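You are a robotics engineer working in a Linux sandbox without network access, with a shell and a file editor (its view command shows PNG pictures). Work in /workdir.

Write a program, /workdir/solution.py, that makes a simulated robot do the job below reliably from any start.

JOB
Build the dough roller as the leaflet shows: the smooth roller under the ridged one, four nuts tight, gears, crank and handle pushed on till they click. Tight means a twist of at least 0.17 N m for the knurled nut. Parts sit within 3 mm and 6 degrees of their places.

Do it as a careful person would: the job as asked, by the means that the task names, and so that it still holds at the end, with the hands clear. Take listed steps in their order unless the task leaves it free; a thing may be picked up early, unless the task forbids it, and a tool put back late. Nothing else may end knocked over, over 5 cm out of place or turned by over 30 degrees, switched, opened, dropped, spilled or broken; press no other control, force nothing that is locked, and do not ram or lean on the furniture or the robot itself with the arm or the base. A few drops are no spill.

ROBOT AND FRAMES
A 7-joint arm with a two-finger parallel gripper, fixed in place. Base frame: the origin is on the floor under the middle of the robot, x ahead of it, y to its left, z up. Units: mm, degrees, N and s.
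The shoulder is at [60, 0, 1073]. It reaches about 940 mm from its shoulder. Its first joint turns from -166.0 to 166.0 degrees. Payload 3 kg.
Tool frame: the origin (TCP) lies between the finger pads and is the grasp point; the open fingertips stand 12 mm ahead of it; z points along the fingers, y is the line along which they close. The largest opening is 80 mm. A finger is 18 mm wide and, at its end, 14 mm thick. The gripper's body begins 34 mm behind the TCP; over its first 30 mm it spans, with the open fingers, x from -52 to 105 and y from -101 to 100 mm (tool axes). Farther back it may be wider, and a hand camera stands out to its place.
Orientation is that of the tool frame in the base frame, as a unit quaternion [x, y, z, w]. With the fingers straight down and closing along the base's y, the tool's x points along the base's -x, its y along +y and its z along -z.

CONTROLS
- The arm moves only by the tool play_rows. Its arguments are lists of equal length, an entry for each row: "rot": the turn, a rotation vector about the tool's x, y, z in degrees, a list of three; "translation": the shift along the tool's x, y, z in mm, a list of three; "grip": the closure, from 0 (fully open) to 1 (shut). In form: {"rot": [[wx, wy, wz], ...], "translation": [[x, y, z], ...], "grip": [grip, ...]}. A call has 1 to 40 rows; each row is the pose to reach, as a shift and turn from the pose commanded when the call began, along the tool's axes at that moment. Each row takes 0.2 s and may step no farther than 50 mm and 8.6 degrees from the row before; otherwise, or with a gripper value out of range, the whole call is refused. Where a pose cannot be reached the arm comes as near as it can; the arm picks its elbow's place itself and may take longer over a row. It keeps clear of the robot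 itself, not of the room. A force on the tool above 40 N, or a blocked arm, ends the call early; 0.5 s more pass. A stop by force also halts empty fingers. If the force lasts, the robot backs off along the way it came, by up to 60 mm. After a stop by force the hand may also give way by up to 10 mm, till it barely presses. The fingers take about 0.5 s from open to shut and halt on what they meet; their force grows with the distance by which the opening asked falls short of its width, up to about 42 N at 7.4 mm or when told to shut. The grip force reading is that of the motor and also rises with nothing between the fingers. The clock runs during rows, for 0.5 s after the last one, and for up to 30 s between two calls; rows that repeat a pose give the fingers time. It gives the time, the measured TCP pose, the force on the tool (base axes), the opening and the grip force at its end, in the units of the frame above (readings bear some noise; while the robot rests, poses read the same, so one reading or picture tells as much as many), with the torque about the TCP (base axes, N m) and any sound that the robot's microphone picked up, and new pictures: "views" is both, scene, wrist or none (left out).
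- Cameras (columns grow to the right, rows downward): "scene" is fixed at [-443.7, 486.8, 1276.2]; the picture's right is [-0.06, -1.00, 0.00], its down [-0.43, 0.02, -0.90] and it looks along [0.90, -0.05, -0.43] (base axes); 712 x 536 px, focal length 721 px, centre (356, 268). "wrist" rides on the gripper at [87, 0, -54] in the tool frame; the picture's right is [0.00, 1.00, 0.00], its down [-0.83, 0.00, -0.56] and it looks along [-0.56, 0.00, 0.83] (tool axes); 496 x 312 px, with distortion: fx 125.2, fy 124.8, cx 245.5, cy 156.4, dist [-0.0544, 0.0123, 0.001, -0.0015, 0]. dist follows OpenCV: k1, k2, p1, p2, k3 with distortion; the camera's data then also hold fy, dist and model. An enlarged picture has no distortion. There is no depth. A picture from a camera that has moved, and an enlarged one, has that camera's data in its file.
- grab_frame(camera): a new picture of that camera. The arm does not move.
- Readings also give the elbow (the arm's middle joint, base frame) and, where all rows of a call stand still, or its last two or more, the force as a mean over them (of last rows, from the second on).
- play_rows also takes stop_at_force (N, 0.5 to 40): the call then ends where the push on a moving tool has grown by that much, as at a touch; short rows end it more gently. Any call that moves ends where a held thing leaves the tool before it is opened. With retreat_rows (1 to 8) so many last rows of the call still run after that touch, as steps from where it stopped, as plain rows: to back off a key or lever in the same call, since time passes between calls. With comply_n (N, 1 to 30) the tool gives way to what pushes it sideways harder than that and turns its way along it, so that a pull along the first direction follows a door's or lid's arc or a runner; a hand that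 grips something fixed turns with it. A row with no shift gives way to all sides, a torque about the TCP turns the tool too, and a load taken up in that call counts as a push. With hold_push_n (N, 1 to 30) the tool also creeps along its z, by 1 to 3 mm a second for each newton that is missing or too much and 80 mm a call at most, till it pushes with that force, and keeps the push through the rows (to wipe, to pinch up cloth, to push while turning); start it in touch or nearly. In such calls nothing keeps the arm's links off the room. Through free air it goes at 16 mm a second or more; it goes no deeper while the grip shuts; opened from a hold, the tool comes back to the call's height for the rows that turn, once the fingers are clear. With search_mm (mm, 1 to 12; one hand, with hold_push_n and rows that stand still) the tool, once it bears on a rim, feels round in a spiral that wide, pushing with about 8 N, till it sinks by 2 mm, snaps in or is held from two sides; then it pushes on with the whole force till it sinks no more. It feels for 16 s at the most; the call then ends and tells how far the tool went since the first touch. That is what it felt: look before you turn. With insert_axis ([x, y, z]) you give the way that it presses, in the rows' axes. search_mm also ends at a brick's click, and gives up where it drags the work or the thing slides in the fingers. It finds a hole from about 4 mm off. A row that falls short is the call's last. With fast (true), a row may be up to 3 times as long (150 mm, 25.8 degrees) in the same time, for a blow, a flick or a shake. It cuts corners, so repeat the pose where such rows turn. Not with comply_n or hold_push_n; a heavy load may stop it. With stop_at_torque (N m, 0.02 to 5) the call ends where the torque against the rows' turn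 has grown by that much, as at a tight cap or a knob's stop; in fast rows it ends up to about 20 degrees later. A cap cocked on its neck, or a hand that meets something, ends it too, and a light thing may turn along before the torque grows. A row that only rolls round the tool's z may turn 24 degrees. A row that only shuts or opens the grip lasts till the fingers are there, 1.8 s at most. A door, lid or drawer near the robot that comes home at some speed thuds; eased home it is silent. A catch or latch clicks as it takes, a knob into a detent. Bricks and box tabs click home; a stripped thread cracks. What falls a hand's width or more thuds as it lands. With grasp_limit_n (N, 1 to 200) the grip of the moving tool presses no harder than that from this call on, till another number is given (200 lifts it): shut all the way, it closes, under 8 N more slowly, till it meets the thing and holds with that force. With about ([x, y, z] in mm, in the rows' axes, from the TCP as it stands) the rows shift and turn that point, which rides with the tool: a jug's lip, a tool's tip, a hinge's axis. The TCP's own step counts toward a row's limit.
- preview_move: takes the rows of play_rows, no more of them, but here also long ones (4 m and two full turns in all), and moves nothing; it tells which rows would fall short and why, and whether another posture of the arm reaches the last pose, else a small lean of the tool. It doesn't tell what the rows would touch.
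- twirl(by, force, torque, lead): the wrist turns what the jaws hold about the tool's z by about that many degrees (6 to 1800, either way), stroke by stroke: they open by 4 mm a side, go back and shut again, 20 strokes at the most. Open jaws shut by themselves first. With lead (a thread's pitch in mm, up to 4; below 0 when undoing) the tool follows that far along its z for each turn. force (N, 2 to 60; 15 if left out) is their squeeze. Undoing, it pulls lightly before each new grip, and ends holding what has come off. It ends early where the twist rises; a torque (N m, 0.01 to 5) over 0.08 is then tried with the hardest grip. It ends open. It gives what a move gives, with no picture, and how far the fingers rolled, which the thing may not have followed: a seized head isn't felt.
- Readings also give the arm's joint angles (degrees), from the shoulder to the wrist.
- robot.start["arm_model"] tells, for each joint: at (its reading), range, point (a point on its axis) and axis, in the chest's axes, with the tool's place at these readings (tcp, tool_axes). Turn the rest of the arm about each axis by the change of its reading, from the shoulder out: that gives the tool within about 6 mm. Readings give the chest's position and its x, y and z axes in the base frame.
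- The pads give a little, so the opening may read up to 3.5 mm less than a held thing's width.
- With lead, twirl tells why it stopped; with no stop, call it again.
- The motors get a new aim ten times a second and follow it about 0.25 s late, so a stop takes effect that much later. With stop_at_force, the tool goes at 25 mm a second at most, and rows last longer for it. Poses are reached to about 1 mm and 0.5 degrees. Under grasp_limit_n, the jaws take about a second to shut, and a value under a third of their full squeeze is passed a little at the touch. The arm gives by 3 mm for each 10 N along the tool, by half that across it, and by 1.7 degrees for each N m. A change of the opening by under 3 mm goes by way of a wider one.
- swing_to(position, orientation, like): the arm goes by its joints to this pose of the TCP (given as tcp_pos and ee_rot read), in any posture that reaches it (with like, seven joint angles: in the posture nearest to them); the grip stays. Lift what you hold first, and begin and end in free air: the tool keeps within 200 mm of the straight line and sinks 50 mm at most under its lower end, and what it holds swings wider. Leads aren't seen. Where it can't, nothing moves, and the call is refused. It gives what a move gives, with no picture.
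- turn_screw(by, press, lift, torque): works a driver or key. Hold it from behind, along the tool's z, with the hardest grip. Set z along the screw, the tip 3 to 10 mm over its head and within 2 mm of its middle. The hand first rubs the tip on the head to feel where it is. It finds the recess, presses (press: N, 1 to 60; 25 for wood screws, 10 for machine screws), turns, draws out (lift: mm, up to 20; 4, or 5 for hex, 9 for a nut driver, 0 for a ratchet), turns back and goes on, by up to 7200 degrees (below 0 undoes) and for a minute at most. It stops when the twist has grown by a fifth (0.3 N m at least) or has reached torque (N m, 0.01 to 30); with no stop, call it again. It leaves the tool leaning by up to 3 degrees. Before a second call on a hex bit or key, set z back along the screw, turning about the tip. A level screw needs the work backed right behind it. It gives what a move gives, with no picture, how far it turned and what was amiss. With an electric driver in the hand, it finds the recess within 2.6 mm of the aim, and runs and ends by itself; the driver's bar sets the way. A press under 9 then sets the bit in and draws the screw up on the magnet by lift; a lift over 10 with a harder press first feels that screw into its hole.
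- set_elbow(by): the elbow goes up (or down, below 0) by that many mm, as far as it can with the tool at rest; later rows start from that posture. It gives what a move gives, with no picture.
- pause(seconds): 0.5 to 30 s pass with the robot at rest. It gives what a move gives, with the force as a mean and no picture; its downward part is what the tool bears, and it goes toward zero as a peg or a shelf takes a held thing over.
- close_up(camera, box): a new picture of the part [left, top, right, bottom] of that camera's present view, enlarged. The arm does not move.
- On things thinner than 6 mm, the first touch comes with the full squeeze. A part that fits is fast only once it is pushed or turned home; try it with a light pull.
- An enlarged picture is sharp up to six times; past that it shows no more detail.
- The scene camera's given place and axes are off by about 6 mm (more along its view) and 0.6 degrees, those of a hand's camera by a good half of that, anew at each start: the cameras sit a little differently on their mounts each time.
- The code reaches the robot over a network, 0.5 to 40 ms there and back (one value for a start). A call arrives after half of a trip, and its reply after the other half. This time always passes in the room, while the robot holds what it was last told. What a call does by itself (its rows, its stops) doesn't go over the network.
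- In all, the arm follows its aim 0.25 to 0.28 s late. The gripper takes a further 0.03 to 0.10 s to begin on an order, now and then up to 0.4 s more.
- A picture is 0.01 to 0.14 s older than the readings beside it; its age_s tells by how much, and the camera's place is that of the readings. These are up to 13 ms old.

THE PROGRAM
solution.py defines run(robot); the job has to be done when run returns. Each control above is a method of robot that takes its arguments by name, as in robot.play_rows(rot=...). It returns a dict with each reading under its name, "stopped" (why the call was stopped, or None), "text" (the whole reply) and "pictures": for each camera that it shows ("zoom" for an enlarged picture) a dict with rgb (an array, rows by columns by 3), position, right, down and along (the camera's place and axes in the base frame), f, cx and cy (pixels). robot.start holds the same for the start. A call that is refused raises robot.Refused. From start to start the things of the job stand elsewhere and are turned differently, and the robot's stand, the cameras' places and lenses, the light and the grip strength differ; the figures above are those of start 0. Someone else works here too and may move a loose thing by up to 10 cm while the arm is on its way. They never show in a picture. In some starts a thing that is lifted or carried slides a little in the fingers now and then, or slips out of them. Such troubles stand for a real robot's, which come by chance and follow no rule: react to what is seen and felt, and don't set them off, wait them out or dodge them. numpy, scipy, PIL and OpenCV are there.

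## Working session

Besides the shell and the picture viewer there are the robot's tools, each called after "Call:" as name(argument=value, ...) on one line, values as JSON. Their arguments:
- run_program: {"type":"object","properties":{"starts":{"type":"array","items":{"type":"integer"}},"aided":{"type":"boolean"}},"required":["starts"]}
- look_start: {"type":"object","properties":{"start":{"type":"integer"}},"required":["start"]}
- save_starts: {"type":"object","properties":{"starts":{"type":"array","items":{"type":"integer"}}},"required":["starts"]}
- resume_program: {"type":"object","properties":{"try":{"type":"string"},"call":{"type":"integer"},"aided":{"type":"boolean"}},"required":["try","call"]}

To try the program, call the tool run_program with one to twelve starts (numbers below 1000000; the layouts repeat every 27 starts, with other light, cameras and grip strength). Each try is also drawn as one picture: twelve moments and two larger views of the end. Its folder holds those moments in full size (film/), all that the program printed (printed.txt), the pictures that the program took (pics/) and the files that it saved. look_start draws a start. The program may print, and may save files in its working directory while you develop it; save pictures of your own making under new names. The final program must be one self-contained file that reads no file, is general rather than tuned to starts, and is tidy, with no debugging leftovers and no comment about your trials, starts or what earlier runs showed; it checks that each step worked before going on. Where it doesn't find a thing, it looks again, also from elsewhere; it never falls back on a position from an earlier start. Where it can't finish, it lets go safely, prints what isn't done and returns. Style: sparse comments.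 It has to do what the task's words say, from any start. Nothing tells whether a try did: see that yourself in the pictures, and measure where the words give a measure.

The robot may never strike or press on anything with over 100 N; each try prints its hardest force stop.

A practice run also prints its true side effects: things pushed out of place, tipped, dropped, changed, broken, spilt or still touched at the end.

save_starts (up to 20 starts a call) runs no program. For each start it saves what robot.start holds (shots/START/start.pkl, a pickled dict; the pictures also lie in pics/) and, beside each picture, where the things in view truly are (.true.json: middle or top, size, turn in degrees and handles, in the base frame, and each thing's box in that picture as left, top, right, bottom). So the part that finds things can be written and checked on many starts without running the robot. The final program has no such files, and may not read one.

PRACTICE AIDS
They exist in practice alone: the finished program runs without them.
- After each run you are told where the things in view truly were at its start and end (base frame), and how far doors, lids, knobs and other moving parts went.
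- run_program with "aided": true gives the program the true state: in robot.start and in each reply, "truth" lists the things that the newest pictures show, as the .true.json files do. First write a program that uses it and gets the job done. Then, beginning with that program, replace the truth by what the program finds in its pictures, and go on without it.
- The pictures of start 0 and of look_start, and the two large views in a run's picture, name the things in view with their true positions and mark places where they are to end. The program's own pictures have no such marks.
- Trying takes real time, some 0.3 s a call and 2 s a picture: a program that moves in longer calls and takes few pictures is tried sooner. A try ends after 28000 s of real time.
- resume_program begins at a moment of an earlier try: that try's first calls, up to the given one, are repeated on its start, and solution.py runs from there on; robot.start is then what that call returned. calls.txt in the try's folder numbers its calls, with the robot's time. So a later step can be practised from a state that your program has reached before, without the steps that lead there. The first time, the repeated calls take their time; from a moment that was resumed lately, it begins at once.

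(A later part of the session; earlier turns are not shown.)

```bash
cd /workdir/dev; cat src/c_parts.py src/e_search.py
```

```text
# ---------------------------------------------------------------- the kit
# The kit's frame: on the board under the middle of the base, x to the crank's side, y away from the label.

PLATE = 16.0
ROD_X, ROD_Y, ROD_TOP = 75.0, 27.0, 155.0
PEG_X, PEG_TOP, RAMP_Y, FEED_Y = 35.0, 24.0, -47.7, 48.7
LOWER, UPPER, CAP_TOP, GUARD_TOP = 71.0, 113.0, 137.0, 141.0
COLLAR, THROW = 89.0, 46.0
SIGNS = list(itertools.product((-1, 1), repeat=2))


def base_shape():
    s = Shape(4).box((-100, -75, 0), (100, 75, PLATE - 2), gap=lambda p: p[2] < PLATE - 3 or min(abs(p[0]) - 95, abs(p[1]) - 70) > 0)
    for a, b in SIGNS:
        x, y = a * ROD_X, b * ROD_Y
        s.tube((x, y, PLATE), (x, y, ROD_TOP - 1), 3, ends=(False, False), inset=8).ring((x, y, ROD_TOP), Z, 2.0, weight=0.6)
        x, y = a * PEG_X, (RAMP_Y if b < 0 else FEED_Y)
        s.tube((x, y, PLATE), (x, y, PEG_TOP), 3.5, ends=(False, False), weight=0.5, inset=3)
    return s.done()


def block_shape(height, notches):
    h = height / 2 - 0.13
    s = Shape(2.5).box((-7.9, -36.9, -h), (7.9, 36.9, h), gap=lambda p: abs(p[1]) < 6.5 and np.sign(p[2]) in notches)
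    for side in (-1, 1):
        for y in (-27.1, 27.1):
            s.ring((0, y, side * height / 2), side * Z, 3.85)
        for end in notches:
            s.ring((side * 8, 0, end * height / 2), side * X, 5.37, arc=-end * Z, weight=1.5)
            s.edge((-8, side * 5.37, end * height / 2), (8, side * 5.37, end * height / 2), end * Z)
    return s.done()


def feed_shape():
    s = Shape().box((-55, -22, -38), (55, 22, 38))
    for x in (-PEG_X, PEG_X):
        s.ring((x, 0, -38), -Z, 4.2)
    return s.done()


def ramp_shape(front=-3.0):
    s = Shape().prism([(-55, -22, -25), (-55, 22, -25), (-55, 22, 25), (-55, -22, front)], X, 110)
    for x in (-PEG_X, PEG_X):
        s.ring((x, 0, -25), -Z, 4.2)
    return s.done()


def roller_shape(radius, tip):
    s = Shape(2.5).tube((-65, 0, 0), (65, 0, 0), radius)
    s.tube((-85.5, 0, 0), (-65, 0, 0), 5, ends=(False, False)).ring((-85.5, 0, 0), -X, 3.7, rim=True)
    s.tube((65, 0, 0), (85, 0, 0), 5, ends=(False, False)).tube((85, 0, 0), (COLLAR, 0, 0), 8.7)
    return s.tube((COLLAR, 0, 0), (tip, 0, 0), 4, ends=(False, False)).ring((tip, 0, 0), X, 2.7, rim=True).done()


def guard_shape():
    s = Shape().box((-86, -37, 0), (86, 37, 4)).box((-34, -6, 4), (34, 6, 26), gap=lambda p: p[2] < 5)
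    for a, b in SIGNS:
        s.ring((a * ROD_X, b * ROD_Y, 4), Z, 3.7)
    return s.done()


def nut_shape():
    s = Shape(2).tube((0, 0, -6.5), (0, 0, 6.5), 11.8, ends=(False, False)).tube((0, 0, -7), (0, 0, 7), 11.5, weight=0, ends=(False, False))
    for side in (-1, 1):
        s.ring(7 * side * Z, side * Z, 11.5, rim=True).ring(7 * side * Z, side * Z, 3.6, weight=1.5)
    return s.done()


def gear_shape():
    s = Shape(2.5).tube((-6, 0, 0), (6, 0, 0), 22.5, weight=0.5)
    return s.ring((-6, 0, 0), -X, 4.25, weight=2).ring((6, 0, 0), X, 4.25, weight=2).done()


def crank_shape():
    s = Shape(2).tube((0, 0, 0), (20.1, 0, 0), 11).ring((0, 0, 0), -X, 5.55)
    s.box((10.45, -52.65, -5.6), (16.4, -9.5, 5.6), gap=lambda p: p[1] > -11)
    return s.tube((16.4, -THROW, 0), (44.7, -THROW, 0), 2.95, ends=(False, False)).ring((44.7, -THROW, 0), X, 2.5, rim=True).done()


def handle_shape():
    s = Shape(2).tube((-22.7, 0, 0), (22.5, 0, 0), 9.5, ends=(True, False))
    return s.ring((22.2, 0, 0), X, 7.65, rim=True, weight=0.5).ring((-22.7, 0, 0), -X, 3.6).done()


def spins(axis, step):
    return [pose(R=turn(axis, a)) for a in np.arange(0, 360, step)]


def boxes(*corners):
    s = Shape()
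    for lo, hi in corners:
        s.box(lo, hi, edges=False)
    return s.done()


class Kind:
    """A sort of part.

    paint: a box inside it that shows its colour. rests: (its up, the paint's height, the period of its turn), the
    usual ones first. pinches: (closing axis, width, grasp points along x, y, z). twins: turns that look nearly alike.
    """

    def __init__(self, name, count, shape, colour, paint, rests, pinches, symmetry=None, usual=1, twins=(), cradle=None,
                 heavy=0.3, step=15.0, axis=None, sharp=0.72, lies=()):
        self.name, self.count, self.shape, self.colour = name, count, shape, colour
        self.rests, self.usual, self.pinches, self.cradle, self.heavy = rests, rests[:usual], pinches, cradle, heavy
        self.step, self.axis, self.sharp, self.lies = step, axis, sharp, list(lies)
        self.symmetry = np.array(symmetry or [np.eye(4)])
        self.twins = [pose(R=turn(axis, 180)) for axis in twins]
        self.paint = np.unique(np.array(list(itertools.product(*np.linspace(*np.array(paint, float), 3).T))), axis=0)


def either(*values):
    return sorted({sign * v for v in values for sign in (-1, 1)})


def block_kind(name, colour, height, notches):
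    h = height / 2
    symmetry = [A @ B for A in spins(Z, 180) for B in spins(X, 180)[:len(notches)]]
    pinches = [(X, 16, [0], either(0, 16, 29), either(0, h - 7, h - 1)), (Y, 74, either(0, 5, 9), [0], either(0, h - 8, h - 3, h + 3)),
               (Z, height, either(0, 5, 9), either(0, 27), [0])]
    return Kind(name, 2, block_shape(height, notches), colour, ((-4, -30, 5 - h), (4, 30, h - 5)),
                [(Z, h, 180), (X, 8, 360), (Y, 37, 360), (-Z, h, 180)], pinches, symmetry, 2, [Y] * (2 - len(notches)))


def roller_kind(name, colour, radius, tip):
    cradle = boxes(*[((x - 4, -9, -22), (x + 4, 9, 2)) for x in (-75, 75)])
    return Kind(name, 1, roller_shape(radius, tip), colour, ((-55, -8, -8), (55, 8, 8)), [(Z, 21, 360)],
                [(Y, 2 * radius, [0], [0], [0, 3])], spins(X, 15), twins=[Z], cradle=cradle, heavy=2, axis=X, sharp=0.55)


RAMP = Kind('outlet ramp', 1, ramp_shape(), 'white', ((-45, -14, -18), (45, 14, -4)),
            [(Z, 14, 360), (-Y, 22, 360), (X, 55, 360), (-X, 55, 360), (unit([0, 28, -44]), 18.5, 360), (Y, 22, 360)],
            [(Y, 44, either(0, 15, 30, 45), [0], [-14, -7, -3, 0])], heavy=0.6)
FEED = Kind('feed block', 1, feed_shape(), 'brown', ((-45, -14, -30), (45, 14, 30)),
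            [(Z, 38, 180), (Y, 22, 360), (X, 55, 360), (-Z, 38, 180)],
            [(Y, 44, either(0, 15, 30, 45), [0], either(0, 16, 28)), (Z, 76, either(0, 22, 44), either(0, 12), [0])],
            spins(Z, 180), 2, [X], heavy=1)
TALL = block_kind('tall block', 'green', 55, (1,))
MIDDLE = block_kind('middle block', 'yellow', 42, (-1, 1))
CAP = block_kind('cap block', 'red', 24, (-1,))
SMOOTH = roller_kind('smooth roller', 'steel', 20, 118.5)
RIDGED = roller_kind('ridged roller', 'yellow', 19.5, 100.5)
GUARD = Kind('guard plate', 1, guard_shape(), 'black', ((-28, -2, 10), (28, 2, 20)), [(Z, 20, 180)],
             [(Y, 12, either(0, 12), [0], [20, 23])], spins(Z, 180), cradle=boxes(((-60, -30, -7), (60, 30, -1))), heavy=1)
NUT = Kind('knurled nut', 4, nut_shape(), 'brass', ((-6, -6, -3), (6, 6, 3)), [(Z, 7, 0), (X, 12, 180)],
           [(Y, 24, either(0, 5), [0], either(0, 4, 8, 11))], [A @ B for A in spins(Z, 15) for B in spins(X, 180)], axis=Z, sharp=0.6,
           lies=[Z, turn(X, 45) @ Z])
GEAR = Kind('gear', 2, gear_shape(), 'black', ((-2, -11, -11), (2, 11, 11)), [(Z, 20, 180), (X, 6, 0)],
            [(Y, 40.5, either(0, 7, 10, 12), [0], either(0, 3, 6))], [A @ B for A in spins(X, 7.5) for B in spins(Z, 180)], 2, step=7.5, axis=X, sharp=0.55,
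            cradle=boxes(((-10, -12, -20), (10, 12, -12)), ((-6, -18, -20), (6, 18, -15))))
CRANK = Kind('roller crank', 1, crank_shape(), 'steel', ((6, -4, -4), (15, 4, 4)), [(Z, 19, 360), (-Z, 13, 360), (X, 10.5, 360)],
             [(Y, 64, [14, 18, 21], [-21], either(0, 4, 8)), (Z, 22, [11, 17], [0, 5], [0]), (X, 7, [13.5], [-27], either(0, 5))]
             + [(turn(X, -5.4 * s) @ Y, 64.3, [18, 21], [-20.5], [8 * s, 10 * s]) for s in (1, -1)],
             usual=2, sharp=0.6, lies=[turn(X, -5.4 * s) @ Z * s for s in (1, -1)],
             cradle=boxes(((3, -13, -19), (6.5, 13, -0.5)), ((10, -48, -19), (17, -36, -8))))
HANDLE = Kind('crank handle', 1, handle_shape(), 'brown', ((-17, -3, -3), (17, 3, 3)), [(Z, 15, 360), (X, 22.5, 0), (-X, 22.5, 0)],
              [(Y, 19, either(0, 12), [0], either(0, 3, 6))], spins(X, 15), twins=[Z], axis=X,
              cradle=boxes(((-19, -12, -15), (-13.5, 12, -1)), ((13.5, -12, -15), (19, 12, -1))))
KINDS = [FEED, RIDGED, SMOOTH, GUARD, TALL, MIDDLE, CAP, GEAR, NUT, HANDLE, RAMP, CRANK]

BASE = base_shape()
CLUTTER = boxes(((-40, -40, 0), (40, 40, 76)))
EASEL = Shape().prism([(8, 124, 0), (8, 262, 265), (8, 310, 0)], X, 432, edges=False).done()
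BOARD, TABLE = np.array([[-440.0, -212.0], [442.0, 320.0]]), -12.0
TABLE_TOP = np.array([[-600.0, -250.0], [540.0, 340.0]])
# ---------------------------------------------------------------- finding things


def colours(view):
    """Masks of the kit's colours, taken against the colour of the board."""
    if not hasattr(view, 'masks'):
        rgb = cv2.GaussianBlur(view.rgb.astype(np.float32), (0, 0), 0.7)
        few = rgb[::3, ::3].reshape(-1, 3)
        top, low = few.max(1), few.min(1)
        pale = (top - low < 0.35 * top) & (top < 250) & (top > 0.5 * np.percentile(top, 90))
        white = np.median(few[pale], axis=0) if pale.mean() > 0.03 else np.full(3, 180.0)
        if view.cast is not None:
            white = view.cast * white.mean()
        glare, bright = rgb.max(2) > 247, rgb.max(2) > 230
        rgb = (rgb / white).astype(np.float32)
        hue, sat, value = cv2.split(cv2.cvtColor(rgb, cv2.COLOR_RGB2HSV))
        hue = np.where(hue > 300, hue - 360, hue)
        pale = (sat < 0.3) & (value > 0.25) | glare & (sat < 0.4)
        yellow = (hue > 34) & (hue < 80) & (sat > 0.33)
        view.masks = {
            'green': (hue > 95) & (hue < 176) & (sat > 0.17),
            'yellow': yellow,
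            'brass': yellow | bright & (value > 1.15) & (hue < 120),
            'red': (hue < 12) & (sat > 0.3),
            'brown': (hue > 9) & (hue < 35) & (sat > 0.22),
            'black': (value < 0.5) & ((sat < 0.35) | (value < 0.15)),
            'white': pale & (value > 0.55),
            'steel': pale & (glare | (rgb[..., 2] - rgb[..., 0] > 0.03 * value)),
        }
    return view.masks


def silhouette(view, shape, T, scale=1.0):
    mask = np.zeros((int(view.height * scale), int(view.width * scale)), np.uint8)
    for hull in shape.hulls:
        q = apply(view.to_camera @ T, hull)
        if (q[:, 2] > 10).all():
            uv = np.clip(view.pixels(q) * scale, -4000, 4000)
            cv2.fillConvexPoly(mask, cv2.convexHull(np.round(uv * 8).astype(np.int32)), 1, shift=3)
    return mask.astype(bool)


def edge_maps(view, level):
    """For each of eight directions, how near each pixel lies to such an edge; level 0 is the coarser."""
    if not hasattr(view, 'maps'):
        gx, gy = (np.array(cv2.split(cv2.Sobel(view.smooth, cv2.CV_32F, *d, scale=1 / 8))) for d in ((1, 0), (0, 1)))
        xx, xy, yy = (gx * gx).sum(0), (gx * gy).sum(0), (gy * gy).sum(0)
        size, normal = np.sqrt(xx + yy), 0.5 * np.arctan2(2 * xy, xx - yy)
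        u, v = np.meshgrid(np.arange(view.width, dtype=np.float32), np.arange(view.height, dtype=np.float32))
        sides = [cv2.remap(size, u + k * np.cos(normal), v + k * np.sin(normal), cv2.INTER_LINEAR) for k in (-1, 1)]
        strength = np.clip(size - 0.7, 0, None) * (size >= np.maximum(*sides))
        strength = strength / (strength + 1.5)
        cos, sin = np.cos(2 * normal), np.sin(2 * normal)
        view.maps = np.zeros((2, 8, view.height // 2, view.width // 2), np.uint8)
        for k in range(8):
            square = np.square((1 - cos * np.float32(np.cos(k * np.pi / 4)) - sin * np.float32(np.sin(k * np.pi / 4))) / 2)
            layer = (255 * strength * square * square).astype(np.uint8)
            layer = cv2.dilate(layer, np.ones((2, 2), np.uint8), anchor=(0, 0))[::2, ::2][:view.height // 2, :view.width // 2]
            for i, falls in enumerate(((0.92, 0.8, 0.6, 0.35), (0.55, 0.2))):
                view.maps[i, k] = np.max([layer] + [fall * cv2.dilate(layer, cv2.getStructuringElement(cv2.MORPH_ELLIPSE, (2 * r + 3,) * 2))
                                                    for r, fall in enumerate(falls)], axis=0)
    return view.maps[level]


def sphere(count):
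    k = np.arange(count) + 0.5
    z = 1 - 2 * k / count
    return np.column_stack([np.sqrt(1 - z * z) * np.cos(2.39996 * k), np.sqrt(1 - z * z) * np.sin(2.39996 * k), z])


SIGHTS = sphere(140)


def template(kind):
    """For each of SIGHTS, rows of an edge point, its direction, a point on the paint and one just beside the part."""
    if not hasattr(kind, 'template'):
        shape, rows, dice = kind.shape, [], np.random.default_rng(0)
        for sight in SIGHTS:
            eye = shape.middle + 350 * sight
            points, ways, weights = shape.outline(eye)
            normals = np.cross(ways, sight)
            total = np.cumsum(weights * np.linalg.norm(normals, axis=1))
            i = np.searchsorted(total, (np.arange(60) + 0.5) / 60 * total[-1])
            beside = np.vstack([points + 6 * unit(normals), points - 6 * unit(normals)])
            beside = beside[~shape.hides(eye, eye + 2 * (beside - eye), 3.0)]
            rows.append(np.stack([points[i], ways[i], dice.choice(kind.paint, 60), dice.choice(beside, 60)], 1))
        kind.template = np.array(rows, np.float32)
    return kind.template


def in_view(view, points):
    q = apply(view.to_camera, points)
    uv = view.pixels(q)
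    seen = view.inside(uv, 1) & (q[..., 2] > 20)
    uv = np.where(seen[..., None], uv + 0.5, 0).astype(int)
    return uv, seen & ~covered(view)[uv[..., 1], uv[..., 0]]


def covered(view):
    """Pixels that show the hand."""
    if not hasattr(view, 'cover'):
        view.cover = np.zeros((view.height, view.width), bool)
        if view.blockers:
            grid = np.dstack(np.meshgrid(np.arange(2, view.width + 2, 4), np.arange(2, view.height + 2, 4)))
            hidden = view.blocked(view.eye + 400 * view.rays(grid), 1).reshape(grid.shape[:2])
            view.cover = np.kron(hidden, np.ones((4, 4), bool))[:view.height, :view.width]
    return view.cover


def colour_score(views, colour, points):
    """For each set of points, the share that has this colour in the views that show it."""
    hits, looks = np.zeros(len(points)), np.zeros(len(points))
    for view in views:
        uv, seen = in_view(view, points)
        hits += (colours(view)[colour][uv[..., 1], uv[..., 0]] & seen).mean(1)
        looks += seen.mean(1)
    return hits / (looks + 0.1)


def match(views, kind, R, p, level=1, stride=1):
    """For each pose (R, p), how well edges and colour agree with such a part."""
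    sums = np.zeros((6, len(p)))
    samples = template(kind)[:, ::stride]
    for view in views:
        maps, mask = edge_maps(view, level), colours(view)[kind.colour]
        shown = np.flatnonzero(in_view(view, p + R @ kind.shape.middle)[1])
        for i in np.array_split(shown, len(shown) // 2000 + 1) if len(shown) else ():
            turned = (view.to_camera[:3, :3] @ R[i]).astype(np.float32)
            origin = apply(view.to_camera, p[i]).astype(np.float32)[:, None]
            rows = samples[(-(origin @ turned)[:, 0] @ SIGHTS.T).argmax(1)]
            rows = (turned @ rows.reshape(len(i), -1, 3).transpose(0, 2, 1)).reshape(len(i), 3, -1, 4).transpose(1, 3, 0, 2)
            q = rows[:, [0, 2, 3]] + origin.T[:, None, 0, :, None]
            xy = q[:2] / np.maximum(q[2], 1)
            along = rows[:2, 1] - xy[:, 0] * rows[2, 1]
            way = (np.arctan2(along[1], along[0]) * np.float32(8 / np.pi) + 16.5).astype(np.int32) & 7
            u, v = ((xy[k] * np.float32(view.focal[k]) + np.float32(view.centre[k] + 0.5)).astype(np.int32) for k in (0, 1))
            seen = (u > 0) & (u < view.width - 1) & (v > 0) & (v < view.height - 1)
            u, v = u * seen, v * seen
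            seen &= ~covered(view)[v, u]
            edges = (maps[way, v[0] >> 1, u[0] >> 1] - np.float32(0.4) * maps[way ^ 4, v[0] >> 1, u[0] >> 1]) / 255
            sums[0, i] += (edges * seen[0]).mean(1)
            sums[1:3, i] += (mask[v[1:], u[1:]] & seen[1:]).mean(2)
            sums[3:, i] += seen.mean(2)
    edges, paint, spill = sums[:3] / (sums[3:] + [[0.4], [0.05], [0.05]])
    return edges * paint * (1 if kind.colour == 'white' else 1 - 0.7 * spill)


def distinct(score, R, p, count, apart):
    """The best poses that differ from each other."""
    order, chosen = np.argsort(-score)[:40 * count], []
    while len(order) and len(chosen) < count:
        i = order[0]
        chosen.append(i)
        order = order[(np.linalg.norm(p[order] - p[i], axis=1) > apart) | (np.abs(R[order] - R[i]).max((1, 2)) > 0.4)]
    return R[chosen], p[chosen]


def polish(views, kind, R, p, level, steps, lean):
    """Random descent from each pose."""
    dice = np.random.default_rng(0)
    for step in steps:
        tries = 24
        x = dice.normal(size=(len(p), tries, 6)) * step * np.array([1, 1, 0.7, *np.array([lean, lean, 1]) / kind.shape.radius])
        x[:, 0] = 0
        x = x.reshape(-1, 6)
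        Rs = Rotation.from_rotvec(x[:, 3:]).as_matrix() @ np.repeat(R, tries, 0)
        ps = np.repeat(p, tries, 0) + x[:, :3]
        score = match(views, kind, Rs, ps, level, 2 - level).reshape(-1, tries)
        best = score.argmax(1) + tries * np.arange(len(p))
        R, p = Rs[best], ps[best]
    return score.max(1), R, p


def search(views, kind, spots, rests, heights):
    """Likely poses of a kind that rests in one of these ways, near these spots of its support."""
    Rs, ps = [], []
    for (up, lift, period), height in itertools.product(rests, heights):
        centres = spots + (lift + height) * Z
        centres = centres[colour_score(views, kind.colour, centres[:, None]) > 0.45]
        turns = np.array([turn(Z, a) @ align(up, Z) for a in np.linspace(0, period, int(period * kind.shape.radius / 900) + 1, endpoint=False)])
        Rs.append(np.tile(turns, (len(centres), 1, 1)))
        ps.append(np.repeat(centres, len(turns), 0) - Rs[-1] @ kind.paint.mean(0))
    R, p = np.vstack(Rs), np.vstack(ps)
    if not len(p):
        return []
    for stride, count in ((6, 6000), (2, 600)):
        best = np.argsort(-match(views, kind, R, p, 0, stride))[:count]
        R, p = R[best], p[best]
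    R, p = distinct(match(views, kind, R, p, 0), R, p, 30, 12)
    R, p = distinct(*polish(views, kind, R, p, 0, (3, 3, 2), 0.7), 16, 8)
    R, p = distinct(*polish(views, kind, R, p, 1, (2, 2, 1.5, 1), 0.7), 10, 8)
    return [pose(a, b) for a, b in zip(p, R)]


def green_blobs(view):
    green = cv2.morphologyEx(colours(view)['green'].astype(np.uint8), cv2.MORPH_CLOSE, np.ones((3, 3), np.uint8))
    green = cv2.morphologyEx(green, cv2.MORPH_OPEN, np.ones((3, 3), np.uint8))
    count, labels, stats, centres = cv2.connectedComponentsWithStats(green)
    order = 1 + np.argsort(-stats[1:, cv2.CC_STAT_AREA])[:8]
    return [(labels == i, view.rays(centres[i])[0]) for i in order if stats[i, cv2.CC_STAT_AREA] > 150]


def find_base(views, shoulder):
    """Rough poses of the green base, likeliest first, from its outline in two pictures."""
    plate = Shape().box((-100, -75, 0), (100, 75, PLATE), edges=False).done()
    found = []
    for pair in itertools.product(*map(green_blobs, views)):
        off_ray = [np.eye(3) - np.outer(ray, ray) for _, ray in pair]
        middle = np.linalg.solve(sum(off_ray), sum(P @ v.eye for P, v in zip(off_ray, views)))
        if max(norm(P @ (middle - v.eye)) for P, v in zip(off_ray, views)) > 45 or norm(middle - shoulder) > 1000:
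            continue

        def overlap(x):
            masks = [silhouette(v, plate, pose(x[:3], turn(Z, x[3]))) for v in views]
            return np.mean([(mask & blob).sum() / (mask | blob).sum() for mask, (blob, _) in zip(masks, pair)])

        x = max((np.array([*(middle - 10 * Z), yaw]) for yaw in range(0, 180, 10)), key=overlap)
        score = overlap(x)
        for step in (8, 8, 4, 4, 2) if score > 0.3 else ():
            for d in np.vstack([np.eye(4), -np.eye(4)]):
                trial = overlap(x + step * d)
                if trial > score:
                    x, score = x + step * d, trial
        facing = turn(Z, x[3]) @ Y @ (x[:3] - shoulder) > 0
        found.append((score, pose(x[:3], turn(Z, x[3] + (0 if facing else 180)))))
    return sorted(found, key=lambda f: -f[0])
```

```bash
cd /workdir/dev; cat src/f_arm.py src/g_survey.py; cat harness.py x_run.py
```

```text
# ---------------------------------------------------------------- arm

CAMERA = np.array([87.0, 0.0, -53.0])
SIGHT = unit([-0.56, 0.0, 0.83])
BODY = [((-20, -103, -128), (20, 103, -34)), ((-44, -44, -255), (44, 44, -100)), ((-32, -32, -100), (32, 32, -86)),
        ((-52, -17, -85), (-29, 17, -39)), ((69, -15, -82), (107, 15, -41)),
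        ((28, -6, -100), (52, 6, -75)), ((50, -6, -90), (76, 6, -64))]


def hand_boxes(opening):
    """Low and high corners of the hand's boxes in the tool's frame; the first four are the fingers."""
    w = opening / 2
    fingers = [((-9, w, -8), (9, w + 14, 12)), ((-9, -w - 14, -8), (9, -w, 12)),
               ((-10.5, w + 1, -34), (10.5, w + 26, -8)), ((-10.5, -w - 26, -34), (10.5, -w - 1, -8))]
    return np.array(fingers + BODY, float)


def hand_shape(opening):
    s = Shape()
    for lo, hi in hand_boxes(opening)[:5]:
        s.box(lo, hi, edges=False)
    return s.done()


def spin_of(T):
    """The heading that the hand's camera would look along with the lean taken out."""
    x, z = T[..., :3, 0], T[..., :3, 2]
    return heading((z - Z) * x[..., 2:] / (z[..., 2:] - 1) - x)


def tool_axes(spin, lean=(0, 0, 0)):
    return turn(lean) @ turn(Z, spin) @ DOWN


class Kinematics:
    """The arm's joints, in the frame that to_frame leads to from the robot's."""

    def __init__(self, start, to_frame):
        model = start['arm_model']
        chest = to_frame @ pose(start['chest position'], np.array(start['chest axes']).T)
        self.rest = np.array(model['at'], float)
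        self.range = np.array(model['range'], float)
        self.range[3, 0] = 30.0
        self.points = apply(chest, model['point'])
        self.axes = unit(np.array(model['axis']) @ chest[:3, :3].T)
        self.tool = to_frame @ pose(start['tcp_pos'], Rotation.from_quat(start['ee_rot']).as_matrix())
        self.shoulder, self.ahead = self.points[0], heading(chest[:3, 0])

    def forward(self, q):
        R, t = np.tile(np.eye(3), (len(q), 1, 1)), np.zeros((len(q), 3))
        points, axes = [], []
        for j in range(7):
            points.append(R @ self.points[j] + t)
            axes.append(R @ self.axes[j])
            R = R @ Rotation.from_rotvec(np.radians(q[:, j] - self.rest[j])[:, None] * self.axes[j]).as_matrix()
            t = points[-1] - R @ self.points[j]
        return R @ self.tool[:3, :3], R @ self.tool[:3, 3] + t, np.stack(points, 1), np.stack(axes, 1)

    def solve(self, poses):
        """Joint angles, room to the joints' ends (below 0: out of reach), and the joints' places."""
        poses = np.asarray(poses).reshape(-1, 4, 4)
        q = np.tile([0.0, 25, 0, 105, 0, 50, 0], (len(poses), 1))
        azimuth = heading(poses[:, :3, 3] - 150 * poses[:, :3, 2] - self.shoulder)
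        q[:, 0] = wrap(azimuth - self.ahead)
        q[:, 6] = wrap(azimuth - spin_of(poses) + 45) - 45
        ease = np.array([1, 1, 0.6, 1, 1, 1, 1])
        for _ in range(20):
            R, p, points, axes = self.forward(q)
            miss = np.hstack([(poses[:, :3, 3] - p) / 300,
                              Rotation.from_matrix(poses[:, :3, :3] @ R.transpose(0, 2, 1)).as_rotvec()])
            J = np.concatenate([np.cross(axes, p[:, None] - points) / 300, axes], 2) * ease[:, None]
            step = np.degrees(J @ np.linalg.solve(J.transpose(0, 2, 1) @ J + 1e-3 * np.eye(6), miss[..., None]))[..., 0] * ease
            q = np.clip(q + step / np.maximum(1, np.abs(step).max(1, keepdims=True) / 20), *self.range.T)
        room = np.minimum(q - self.range[:, 0], self.range[:, 1] - q).min(1)
        error = 300 * np.linalg.norm(miss, axis=1)
        return q, np.where(error < 1, room, -error), points


def between(A, B, count):
    turning = rotvec(B[:3, :3] @ A[:3, :3].T)
    return [pose(A[:3, 3] + k * (B[:3, 3] - A[:3, 3]), turn(turning * k) @ A[:3, :3])
            for k in (np.arange(count) + 1) / count]


def line(A, B, step=40.0):
    return between(A, B, int(max(norm(B[:3, 3] - A[:3, 3]) / step, norm(rotvec(inv(A) @ B)) / 8)) + 1)


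class Arm:
    """The robot's arm and hand camera, with poses in a frame of choice."""

    def __init__(self, robot):
        self.robot = robot
        self.camera = View(robot.start['pictures']['wrist'])
        self.mount, self.cast = np.eye(4), None
        self.reply, self.heard = robot.start, ''
        self.to_frame = np.eye(4)
        self.rebase(np.eye(4))
        self.aim_opening(self.width)

    def rebase(self, T):
        self.to_frame = inv(T) @ self.to_frame
        self.kinematics = Kinematics(self.robot.start, self.to_frame)
        self.take(self.reply)

    def take(self, reply):
        self.reply = reply
        self.T = self.to_frame @ pose(reply['tcp_pos'], Rotation.from_quat(reply['ee_rot']).as_matrix())
        self.width = reply['grip_width']
        self.force = self.to_frame[:3, :3] @ reply.get('mean force', reply['wrist_force'])
        self.q = np.array(reply['joint angles'], float)
        self.stopped = reply.get('stopped')
        self.text = reply.get('text', '').lower()
        self.heard += ''.join(row for row in self.text.splitlines() if row.startswith('heard'))
        return not self.stopped

    def play(self, poses, **options):
        """Runs through these tool poses and comes to rest; false if the robot stopped on the way."""
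        while poses:
            back = inv(self.T)
            rows, poses = [back @ T for T in poses[:38]], poses[38:]
            rows += rows[-1:] * 2
            if not self.take(self.robot.play_rows(rot=[rotvec(D).tolist() for D in rows],
                                                  translation=[D[:3, 3].tolist() for D in rows],
                                                  grip=[self.closure] * len(rows), **options)):
                return False
            if poses:
                poses = line(self.T, poses[0], 45) + poses[1:]
        return True

    def move(self, T, step=40.0, **options):
        return self.play(line(self.T, T, step), **options)

    def shift(self, d, step=40.0, **options):
        return self.move(shifted(self.T, d), step, **options)

    def off(self, T):
        return norm(T[:3, 3] - self.T[:3, 3]), norm(rotvec(inv(T) @ self.T))

    def push(self, direction, force, **options):
        """Bears on something with a steady force."""
        return self.play([self.T], hold_push_n=force, insert_axis=(direction @ self.T[:3, :3]).tolist(), **options)

    def aim_opening(self, opening):
        self.closure = float(np.clip(1 - opening / 80, 0, 1))

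    def grip(self, opening, **options):
        self.aim_opening(opening)
        return self.play([self.T], **options)

    def clicked(self):
        return max(self.heard.rfind('snap'), self.heard.rfind('click')) > self.heard.rfind('pop')

    def reaches(self, T, room=3.0):
        return self.kinematics.solve(T)[1].min() > room

    def within_reach(self, T, room=6.0, most=400):
        inward = unit((self.kinematics.shoulder - T[:3, 3]) * [1, 1, 0])
        poses = [shifted(T, d * inward) for d in np.linspace(0, most, 17)]
        return poses[int(np.argmax(self.kinematics.solve(poses)[1] > room))]

    def over(self, T, height):
        return T if T[2, 3] >= height else self.within_reach(raised(T, height), 1.0, 64)

    def travel(self, T, height):
        """Up to that height, round the shoulder, and down to T; false if it did not get there."""
        start, over = self.over(self.T, height), self.over(T, height)
        rising = line(self.T, start, 30) + [start] if start[2, 3] > self.T[2, 3] + 3 else []
        if not self.play(rising + self.arc(start, over)):
            return False
        like = self.kinematics.solve(over)[0][0]
        if self.off(over)[0] > 12 or self.off(over)[1] > 4:
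            note('swing', self.off(over), self.q, like)  # dev
            if not self.swing(over, like):
                return False
        elif abs(self.q[2] - like[2]) > 30:
            self.take(self.robot.set_elbow(by=150))
            note('elbow', self.off(over), self.q, like)  # dev
        return T[2, 3] > height - 3 and self.off(T)[0] < 5 or self.play(line(self.T, over, 10) + line(over, T, 30))

    def swing(self, T, like):
        T = inv(self.to_frame) @ T
        try:
            return self.take(self.robot.swing_to(position=T[:3, 3].tolist(), like=like.tolist(),
                                                 orientation=Rotation.from_matrix(T[:3, :3]).as_quat().tolist()))
        except self.robot.Refused:
            return False

    def arc(self, A, B):
        centre = self.kinematics.shoulder
        ends = []
        for T, near in ((A, -self.q[6]), (B, -self.kinematics.solve(B)[0][0, 6])):
            d = T[:3, 3] - centre
            azimuth = self.kinematics.ahead + wrap(heading(d) - self.kinematics.ahead)
            lean = turn(Z, -azimuth) @ rotvec(align(-Z, T[:3, 2]))
            ends.append(np.array([azimuth, norm(d[:2]), d[2], near + wrap(spin_of(T) - azimuth - near), *lean]))

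        def at(k):
            s = ends[0] + k * (ends[1] - ends[0])
            about = turn(Z, s[0])
            return pose(centre + about @ [s[1], 0, s[2]], about @ tool_axes(s[3], s[4:]))

        probe = [at(k) for k in np.linspace(0, 1, 7)]
        need = max(max(norm(a[:3, 3] - b[:3, 3]) / 44, norm(rotvec(inv(a) @ b)) / 8) for a, b in zip(probe, probe[1:]))
        steps = np.ones(int(6 * need) + 1)
        if len(steps) > 1:
            steps = np.concatenate([[0.5], steps[1:], [0.5]])
        return [at(k) for k in np.cumsum(steps) / steps.sum()]

    def view(self, picture):
        view = View(picture, self.mount, [(hand_shape(self.width), self.T, 1.5)], self.cast, self.to_frame)
        view.hand = (self.T, self.width)  # dev
        return view

    def wide_picture(self):
        return self.view(self.robot.grab_frame(camera='wrist')['pictures']['wrist'])

    def picture(self, points, zoom=6.0):
        """An enlarged picture of the hand's camera round these points."""
        q = (apply(inv(self.T), points) - CAMERA) @ np.column_stack([Y, np.cross(SIGHT, Y), SIGHT])
        xy = q[:, :2] / np.maximum(q[:, 2:], 20)
        r2 = np.minimum((xy ** 2).sum(1, keepdims=True), 4)
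        camera = self.camera
        uv = xy * (1 + r2 * (camera.dist[0] + r2 * camera.dist[1])) * camera.focal + camera.centre
        size = np.array([camera.width, camera.height], float)
        uv = np.clip(uv, 0, size)
        half = size / 2 * np.clip((np.ptp(uv, axis=0) / size).max(), 1 / zoom, 0.95)
        middle = np.clip((uv.min(0) + uv.max(0)) / 2, half, size - half)
        reply = self.robot.close_up(camera='wrist', box=[*(middle - half).tolist(), *(middle + half).tolist()])
        return self.view(reply['pictures']['zoom'])
# ---------------------------------------------------------------- the base and the camera's mount


class Trouble(Exception):
    """A step that did not work."""


def look_pose(target, R, distance):
    return pose(target - R @ (CAMERA + distance * SIGHT), R)


def around(shape, T, margin):
    return apply(T, shape.corners + margin * np.sign(shape.corners - shape.middle))


def locate_base(arm):
    arm.rebase(arm.to_frame)
    scene, shoulder = View(arm.robot.grab_frame(camera='scene')['pictures']['scene']), arm.kinematics.shoulder
    guesses = find_base([scene, arm.camera], shoulder)
    for attempt, azimuth in enumerate((0, 35, -35, 70, 15, -15, 50, -50)):
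        if guesses:
            offset = guesses[0][1][:3, 3] - shoulder
            azimuth, radius = heading(offset) + 8 * (attempt % 3), np.clip(norm(offset[:2]) - 130 + 40 * (attempt % 3), 330, 650)
        else:
            radius = 420
        arm.travel(pose(shoulder + turn(Z, azimuth) @ [radius, 0, 0], tool_axes(azimuth)), shoulder[2])
        guesses = find_base([scene, arm.wide_picture()], shoulder)
        if guesses:
            T = guesses[0][1]
            view = arm.picture(around(BASE, T, 50))
            away = unit(T[:3, 3] - scene.eye)
            fit = max((fit_pose([view], BASE, shifted(T, d * away), (25, 25, 25, 0.5, 0.5, 5),
                                reaches=(20, 16, 12, 9, 6, 4, 3, 2, 1.2)) for d in (0, -25, 25, -50, 50)), key=lambda f: f.share)
            note('base', guesses[0][0], fit.share, fit.spread, fit.T[:3, 3])  # dev
            if fit.share > 0.72:
                return fit.T
            guesses = guesses[attempt % 2:]
    raise Trouble('the base was not found')


def board_colour(views):
    points = np.array([(x, y, 0) for x in range(-200, 201, 10) for y in range(-120, 121, 10) if abs(x) > 110 or abs(y) > 85])
    rgb = np.vstack([v.rgb[uv[seen, 1], uv[seen, 0]] for v in views for uv, seen in [in_view(v, points)]]).astype(float)
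    rgb = rgb[(rgb.max(1) < 245) & (rgb.max(1) > 50)]
    return np.median(rgb / rgb.mean(1, keepdims=True), axis=0)


def touch_plate(arm):
    """By how much the base's plate lies higher than the pictures say."""
    T = max((pose((0, 0, PLATE + 12), tool_axes(spin)) for spin in (0, 180)), key=lambda T: arm.kinematics.solve(T)[1][0])
    arm.aim_opening(0)
    arm.travel(shifted(T, 20 * Z), 200)
    arm.play(line(arm.T, shifted(T, 7 * Z), 4) + line(shifted(T, 7 * Z), shifted(T, -4 * Z), 1), stop_at_force=2)
    arm.push(-Z, 4)
    error = arm.T[2, 3] - T[2, 3]
    note('touch', error, arm.force)  # dev
    felt = arm.force[2] > 1.5 and abs(error) < 5
    arm.shift(10 * Z)
    arm.aim_opening(80)
    return error if felt else 0.0


def calibrate(arm):
    """Fits the camera's mount and the base together, from all round, and takes the kit's frame."""
    arm.rebase(locate_base(arm))
    views = []
    for spin, lean in ((0, 22), (90, 25), (90, -22), (250, 0), (180, 22)):
        options = [look_pose((0, 0, 70), tool_axes(spin, k * lean * X), distance) for k in (1, 0.5, 0) for distance in (340, 300)]
        T = next((T for T in options if arm.reaches(T)), None)
        if T is not None and arm.travel(T, 230):
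            views.append(arm.picture(around(BASE, np.eye(4), 15)))

    def adjust(loose, reaches):
        terms = [(v, BASE, lambda x, v=v: inv(v.given @ arm.mount @ twist(x[6:])) @ twist(x[:6])) for v in views]
        fit = best_fit(terms, loose, 20, 0.9, reaches=reaches)
        note('mount', fit.x, fit.share, fit.spread, len(views))  # dev
        if fit.share < 0.7:
            raise Trouble('the base could not be measured')
        arm.mount = arm.mount @ twist(fit.x[6:])
        rebase(twist(fit.x[:6]))

    def rebase(T):
        arm.rebase(T)
        for view in views:
            view.given = inv(T) @ view.given
            view.correct(arm.mount)

    adjust((7, 7, 7, 0.3, 0.3, 1.5, 4, 4, 6, 0.5, 0.5, 0.5), (12, 9, 6, 4, 3, 2, 1.2, 0.8, 0.6, 0.6))
    error = touch_plate(arm)
    arm.mount = arm.mount @ pose(-error * np.array([0, np.cross(SIGHT, Y)[2], SIGHT[2]]))
    rebase(pose(error * Z))
    adjust((1, 1, 0.03, 0.03, 0.03, 0.3, 2, 2, 2, 0.3, 0.3, 0.3), (1.5, 1, 0.8, 0.6))
    note('frame', inv(arm.to_frame)[:3, 3], np.degrees(inv(arm.to_frame)[:2, 2]))  # dev
    for view in views:
        view.blockers = []
    arm.cast = board_colour(views)


def survey(arm, stations):
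    """Enlarged pictures of the work surface from these (x, spin)."""
    views = []
    for x, spin in stations:
        if not arm.travel(arm.within_reach(pose((x, -20, 300), tool_axes(spin))), 300):
            continue
        for ahead, side in itertools.product((-100, 110), (-170, 170) if spin == 90 else (-70, 70)):
            cell = [(x, -10, 20) + turn(Z, spin) @ [ahead + 130 * a, side + 190 * b, 0] for a, b in SIGNS]
            if abs(np.mean(cell, 0)[0]) < 520:
                views.append(arm.picture(cell))
    return views
# ---- development harness (not part of the final program)
import pickle, time, traceback, os
np.set_printoptions(precision=2, suppress=True, linewidth=200)
_state = {'time': 0.0, 'calls': 0, 'pics': 0, 'truth': {}, 't0': time.time()}


def _fmt(a):
    if isinstance(a, (float, np.floating)):
        return '%.2f' % a
    if isinstance(a, (tuple, list)):
        return '(' + ' '.join(map(_fmt, a)) + ')'
    return str(a)


def note(*a):
    with open('log.txt', 'a') as f:
        f.write('[%d %.0f %.0f] ' % (_state['calls'], _state['time'], time.time() - _state['t0']) + ' '.join(map(_fmt, a)) + '\n')


def keep(name, thing):
    with open(name + '.pkl', 'wb') as f:
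        pickle.dump(_plain(thing), f)


def _plain(t):
    if isinstance(t, View):
        return {'view': {k: v for k, v in t.__dict__.items() if k in ('rgb', 'height', 'width', 'given', 'focal', 'centre', 'dist', 'T', 'eye', 'to_camera', 'hand', 'cast')}}
    if isinstance(t, (list, tuple)):
        return [_plain(a) for a in t]
    if isinstance(t, dict):
        return {k: _plain(v) for k, v in t.items()}
    return t


class Recorder:
    def __init__(self, robot):
        self._robot = robot
        self.start, self.Refused = robot.start, robot.Refused
        _state['start_truth'] = robot.start.get('truth')

    def __getattr__(self, name):
        def call(**kw):
            r = getattr(self._robot, name)(**kw)
            _state['calls'] += 1
            _state['time'] = r.get('time_s', _state['time'])
            if r.get('truth'):
                _state['truth'] = r['truth']
            with open('texts.txt', 'a') as f:
                short = {k: (v if k not in ('rot', 'translation', 'grip') else (len(v), np.round(v[-1], 2).tolist())) for k, v in kw.items()}
                f.write('#%d %s %s\n%s\n' % (_state['calls'], name, short, r.get('text', '')[:900] if name not in ('close_up', 'grab_frame') else ''))
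            return r
        return call


DEV = {'variant': 0, 'skip': ()}


def dev_steps(steps):
    return [s for i, s in enumerate(steps) if i not in DEV['skip']]


def tail(arm):
    keys = ('time_s', 'tcp_pos', 'ee_rot', 'wrist_force', 'moment', 'grip_', 'joint', 'elbow', 'chest', 'mean force', 'stops so')
    return ' | '.join(l for l in arm.text.splitlines() if l and not l.startswith(keys))


def run(robot):
    try:
        configure(int(os.getcwd().split('start')[-1]))
        real_run(Recorder(robot))
    except Exception:
        note(traceback.format_exc())
        print(traceback.format_exc()[-300:])


def desc(c):
    t = c.tool
    return 'c%.1f tilt%.0f lean(%+.1f %+.1f) spin%.0f z%.0f op%.0f sh%.0f |' % (c.cost, angle(t[:3, 2], -Z), t[0, 2], t[1, 2], spin_of(t), t[2, 3], c.opening, c.short)


def show(view, shape, T, more=()):
    im = cv2.resize(np.ascontiguousarray(view.rgb[..., ::-1]), None, fx=2, fy=2, interpolation=cv2.INTER_CUBIC)
    for shape, T in [(shape, T), *more]:
        for u, v in (seen_edges(view, shape, view.to_camera @ T)[1] + .5) * 2 - .5:
            cv2.circle(im, (int(round(u * 8)), int(round(v * 8))), 12, (255, 0, 255), -1, cv2.LINE_AA, 3)
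    cv2.imwrite('v%04d.jpg' % _state['calls'], im)
    keep('v%04d' % _state['calls'], dict(view=view, T=T, blockers=[(name_of(s), P, g) for s, P, g in view.blockers[1:]]))


def name_of(shape):
    names = {id(BASE): 'BASE', id(EASEL): 'EASEL', **{id(k.shape): k.name for k in KINDS}, **{id(k.cradle): k.name + '/c' for k in KINDS}}
    return names[id(shape)]


def spoil(kind, goal):
    s = DEV.pop('spoil', None) if kind is SMOOTH else None
    return pose(s[:3]) @ pose(goal[:3, 3], turn(Z, s[3])) @ pose(-goal[:3, 3]) @ goal if s else goal


def probe(b, nut):
    if not DEV.get('probe'):
        return False
    sign = DEV['probe'].pop(0)
    arm = b.arm
    arm.grip(0)
    T0, out = arm.T, []
    for k in range(16):
        arm.play([arm.T @ pose(R=turn(Z, sign * 1.5))])
        out.append((rotvec(inv(T0) @ arm.T)[2], arm.reply['moment'][2]))
        if abs(out[-1][1]) > 0.33 or 'crack' in arm.heard:
            break
    note('PROBE', sign, out, arm.heard)
    arm.grip(34)
    return True
CONFIG = {4: dict(spoil=(0, 6, 0, 0), probe=[-1, 1]), 10: dict(spoil=(0, -6, 0, 0), probe=[-1], lay={'gear': X}),
          11: dict(spoil=(4, 0, 0, 0), lay={'cap block': None}), 12: dict(spoil=(-4, 0, 0, 0), lay={'gear': X, 'knurled nut': None}),
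          13: dict(spoil=(0, -3, 0, -2.5), lay={'roller crank': CRANK.lies[1]}), 15: dict(lay={'gear': X, 'crank handle': -X})}


def configure(start):
    DEV.update(CONFIG.get(start, {}))
    fetch = Handler.fetch

    def laid(self, kind, seat):
        todo, planner = DEV.get('lay', {}), self.planner
        if kind.name in todo and len(self.world.loose(kind)) == 1:
            up, thing = todo.pop(kind.name), self.world.loose(kind)[0]
            if up is None:
                self.pull_clear(thing)
                self.lose(thing, thing.middle, 'was PULLED')
            places = planner.resting_places
            planner.resting_places = lambda *a, **k: [g for g in places(*a, **k) if g[0][2, :3] @ up > 0.99]
            plan = planner.staged(thing, None, away=True)
            del planner.resting_places
            note('LAY', kind.name, bool(plan))
            if plan:
                self.approach(plan)
                self.carry_out(planner.renewed(plan) or plan)
        return fetch(self, kind, seat)
    Handler.fetch = laid
```

```bash
cd /workdir/dev; grep -h PROBE ../runs/016_start*/printed.txt | cut -c1-400 | head -20; echo; grep -h -E "stroke|on it" ../runs/016_start*/printed.txt | cut -c1-200 | head -40
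```

```text
(no output)
```

```bash
cd /workdir/dev; grep -h PROBE ../runs/016_start*/log.txt | cut -c1-500 | head -20; echo; grep -E "stroke|on it" ../runs/016_start*/log.txt | sed 's/.*start//' | cut -c1-220 | head -40
```

```text
[390 965 2071] PROBE -1 ((-1.33 0.23) (-2.46 -0.02) (-3.79 -0.04) (-5.13 -0.20) (-6.72 -0.08) (-8.37 -0.15) (-9.65 -0.11) (-11.30 -0.21) (-12.70 -0.16) (-14.10 -0.05) (-15.82 -0.13) (-17.22 -0.08) (-18.93 -0.08) (-20.33 -0.04) (-21.87 -0.01) (-23.27 -0.05)) 
[313 715 1513] PROBE -1 ((-1.47 0.02) (-3.03 0.02) (-4.49 -0.01) (-5.73 -0.03) (-7.80 0.09) (-8.88 0.05) (-10.43 0.14) (-12.18 0.15) (-13.26 0.00) (-14.70 -0.01) (-16.03 -0.22) (-17.63 -0.02) (-19.16 -0.02) (-20.85 0.03) (-22.39 -0.12) (-23.83 -0.02)) 
[323 800 1691] PROBE 1 ((1.08 0.15) (2.48 0.22) (4.17 0.39)) 

10/log.txt:[214 482 1048]   stroke smooth roller [40.46 -5.8  96.5 ] [ 0. 18.  0.] 0 90
10/log.txt:[217 496 1061]   on it [ 1.38  0.01 -0.85] [-0.42  0.57 -0.1 ] stopped in row 14: the force on the tool changed by as much as was asked; the commanded pose now lies on the row's line, as far along as the tool 
10/log.txt:[218 499 1070]   stroked [ 0.87 18.75 -6.08] [-0.62  0.48  6.47] 
10/log.txt:[366 811 1631]   twirl [-0.33 -0.23 10.12] [-0.12  0.05  0.02] 36.70 118.50 fingers rolled: 950.0 | strokes: 6
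10/log.txt:[369 872 1801]   twirl [-0.05  0.19  9.72] [-0.12 -0.11  0.19] 35.00 118.80 fingers rolled: 900.0 | strokes: 6
10/log.txt:[372 944 1981]   twirl [-0.26  0.12  9.12] [-0.06  0.01  0.1 ] 34.20 -19.90 fingers rolled: 808.0 | strokes: 7 | stopped: the twist at the wrist rose to the torque asked for
10/log.txt:[392 1008 2174]   twirl [-0.19  0.05 10.22] [-0.11  0.16 -0.  ] 35.30 -21.80 fingers rolled: 376.0 | strokes: 5 | stopped: the twist at the wrist rose to the torque asked for
10/log.txt:[414 1099 2359]   twirl [-0.4   0.22  9.95] [-0.05  0.21  0.09] 34.80 118.40 fingers rolled: 1050.0 | strokes: 7
10/log.txt:[417 1170 2489]   twirl [ 0.03 -0.21  9.45] [-0.06  0.01 -0.17] 34.80 118.80 fingers rolled: 1080.0 | strokes: 7
10/log.txt:[420 1205 2548]   twirl [-0.32 -0.28  7.65] [0.04 0.14 0.08] 34.30 -1.50 fingers rolled: 155.0 | strokes: 4 | stopped: the twist at the wrist rose to the torque asked for
10/log.txt:[440 1290 2669]   twirl [-0.28  0.52 12.17] [-0.09 -0.04 -0.08] 34.80 118.70 fingers rolled: 1050.0 | strokes: 7
10/log.txt:[443 1360 2781]   twirl [-0.21  0.45  9.17] [-0.06 -0.11  0.01] 34.80 118.50 fingers rolled: 1080.0 | strokes: 7
10/log.txt:[446 1400 2861]   twirl [0.21 0.31 8.97] [0.18 0.19 0.29] 35.00 77.20 fingers rolled: 309.0 | strokes: 4 | stopped: the twist at the wrist rose to the torque asked for
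10/log.txt:[466 1485 2982]   twirl [-0.77  0.68 10.09] [ 0.04  0.16 -0.18] 37.10 119.30 fingers rolled: 940.0 | strokes: 6
10/log.txt:[469 1556 3093]   twirl [-1.2   0.68  8.69] [-0.06  0.01  0.08] 35.20 118.80 fingers rolled: 1080.0 | strokes: 7
10/log.txt:[472 1592 3173]   twirl [-0.13  0.47  8.39] [-0.04  0.06 -0.17] 34.60 0.90 fingers rolled: 231.0 | strokes: 4 | stopped: the twist at the wrist rose to the torque asked for
11/log.txt:[250 488 1051]   stroke cap block [-162.23  -18.61   24.1 ] [ 20.   -34.64   0.  ] 0 90
11/log.txt:[253 496 1058]   on it [ 0.19 -0.37 -0.35] [-0.07 -0.21  0.  ] stopped in row 14: the force on the tool changed by as much as was asked; the commanded pose now lies on the row's line, as far along as the tool 
11/log.txt:[254 501 1075]   stroked [ 19.19 -32.42  -0.33] [-1.68  4.16  6.78] 
11/log.txt:[316 656 1354]   twirl [-0.1   0.25 11.99] [ 0.18 -0.19 -0.16] 36.10 108.60 fingers rolled: 1090.0 | strokes: 7
11/log.txt:[319 719 1506]   twirl [-0.1   0.25 10.29] [-0.06 -0.09 -0.1 ] 37.50 100.40 fingers rolled: 890.0 | strokes: 6
11/log.txt:[322 756 1594]   twirl [0.25 0.47 8.79] [-0.04  0.1  -0.06] 36.90 50.10 fingers rolled: 308.0 | strokes: 4 | stopped: the twist at the wrist rose to the torque asked for
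11/log.txt:[342 845 1747]   twirl [-0.49 -0.01 10.96] [-0.01  0.07  0.1 ] 34.80 103.90 fingers rolled: 980.0 | strokes: 6
11/log.txt:[345 915 1896]   twirl [-0.21  0.28  8.26] [-0.13 -0.14  0.03] 34.80 105.30 fingers rolled: 1080.0 | strokes: 7
11/log.txt:[348 940 1948]   twirl [-0.28 -0.5   8.97] [ 0.02 -0.16 -0.08] 35.10 2.70 fingers rolled: 123.0 | strokes: 3 | stopped: the twist at the wrist rose to the torque asked for
11/log.txt:[382 1068 2154]   twirl [ 0.09 -0.55  8.55] [-0.01  0.24 -0.06] 34.90 103.80 fingers rolled: 1130.0 | strokes: 7
11/log.txt:[385 1139 2293]   twirl [ 0.16 -0.06  8.85] [-0.16  0.01  0.12] 34.90 104.40 fingers rolled: 1080.0 | strokes: 7
11/log.txt:[388 1210 2431]   twirl [-0.55  0.09 10.95] [0.05 0.28 0.14] 34.90 104.40 fingers rolled: 1080.0 | strokes: 7
11/log.txt:[391 1281 2539]   twirl [-0.12  0.09  9.25] [ 0.09 -0.19  0.26] 34.90 104.30 fingers rolled: 1080.0 | strokes: 7
11/log.txt:[394 1352 2641]   twirl [-1.25 -0.62  9.75] [ 0.01  0.12 -0.06] 34.90 104.40 fingers rolled: 1080.0 | strokes: 7
11/log.txt:[397 1422 2736]   twirl [ 0.09 -0.69 12.45] [ 0.08 -0.06  0.05] 34.60 105.00 fingers rolled: 1080.0 | strokes: 7
11/log.txt:[404 1495 2848]   twirl [ 0.3  -0.76  8.35] [-0.3   0.56 -0.14] 37.20 101.40 fingers rolled: 1000.0 | strokes: 7
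11/log.txt:[407 1566 2951]   twirl [ 0.16 -0.34  8.85] [-0.18  0.32 -0.07] 34.90 101.80 fingers rolled: 1080.0 | strokes: 7
11/log.txt:[410 1636 3054]   twirl [0.02 0.08 8.75] [ 0.02 -0.11  0.06] 34.90 102.80 fingers rolled: 1080.0 | strokes: 7
11/log.txt:[413 1706 3173]   twirl [-0.33  0.3   9.25] [-0.19 -0.2   0.2 ] 34.90 104.30 fingers rolled: 1080.0 | strokes: 7
11/log.txt:[416 1777 3277]   twirl [-0.97 -0.2   9.15] [-0.26 -0.04  0.24] 34.90 104.70 fingers rolled: 1080.0 | strokes: 7
11/log.txt:[419 1847 3372]   twirl [-0.05 -0.27 10.05] [-0.06  0.1   0.67] 34.90 104.60 fingers rolled: 1080.0 | strokes: 7
11/log.txt:[426 1920 3467]   twirl [-0.41 -0.2   8.25] [0.02 0.11 0.01] 37.20 102.20 fingers rolled: 1000.0 | strokes: 7
11/log.txt:[429 1990 3564]   twirl [ 0.02  0.51 10.05] [-0.09 -0.21  0.3 ] 34.90 103.40 fingers rolled: 1080.0 | strokes: 7
11/log.txt:[432 2061 3669]   twirl [-0.19  0.44 10.05] [-0.11 -0.12  0.  ] 34.90 104.10 fingers rolled: 1080.0 | strokes: 7
```

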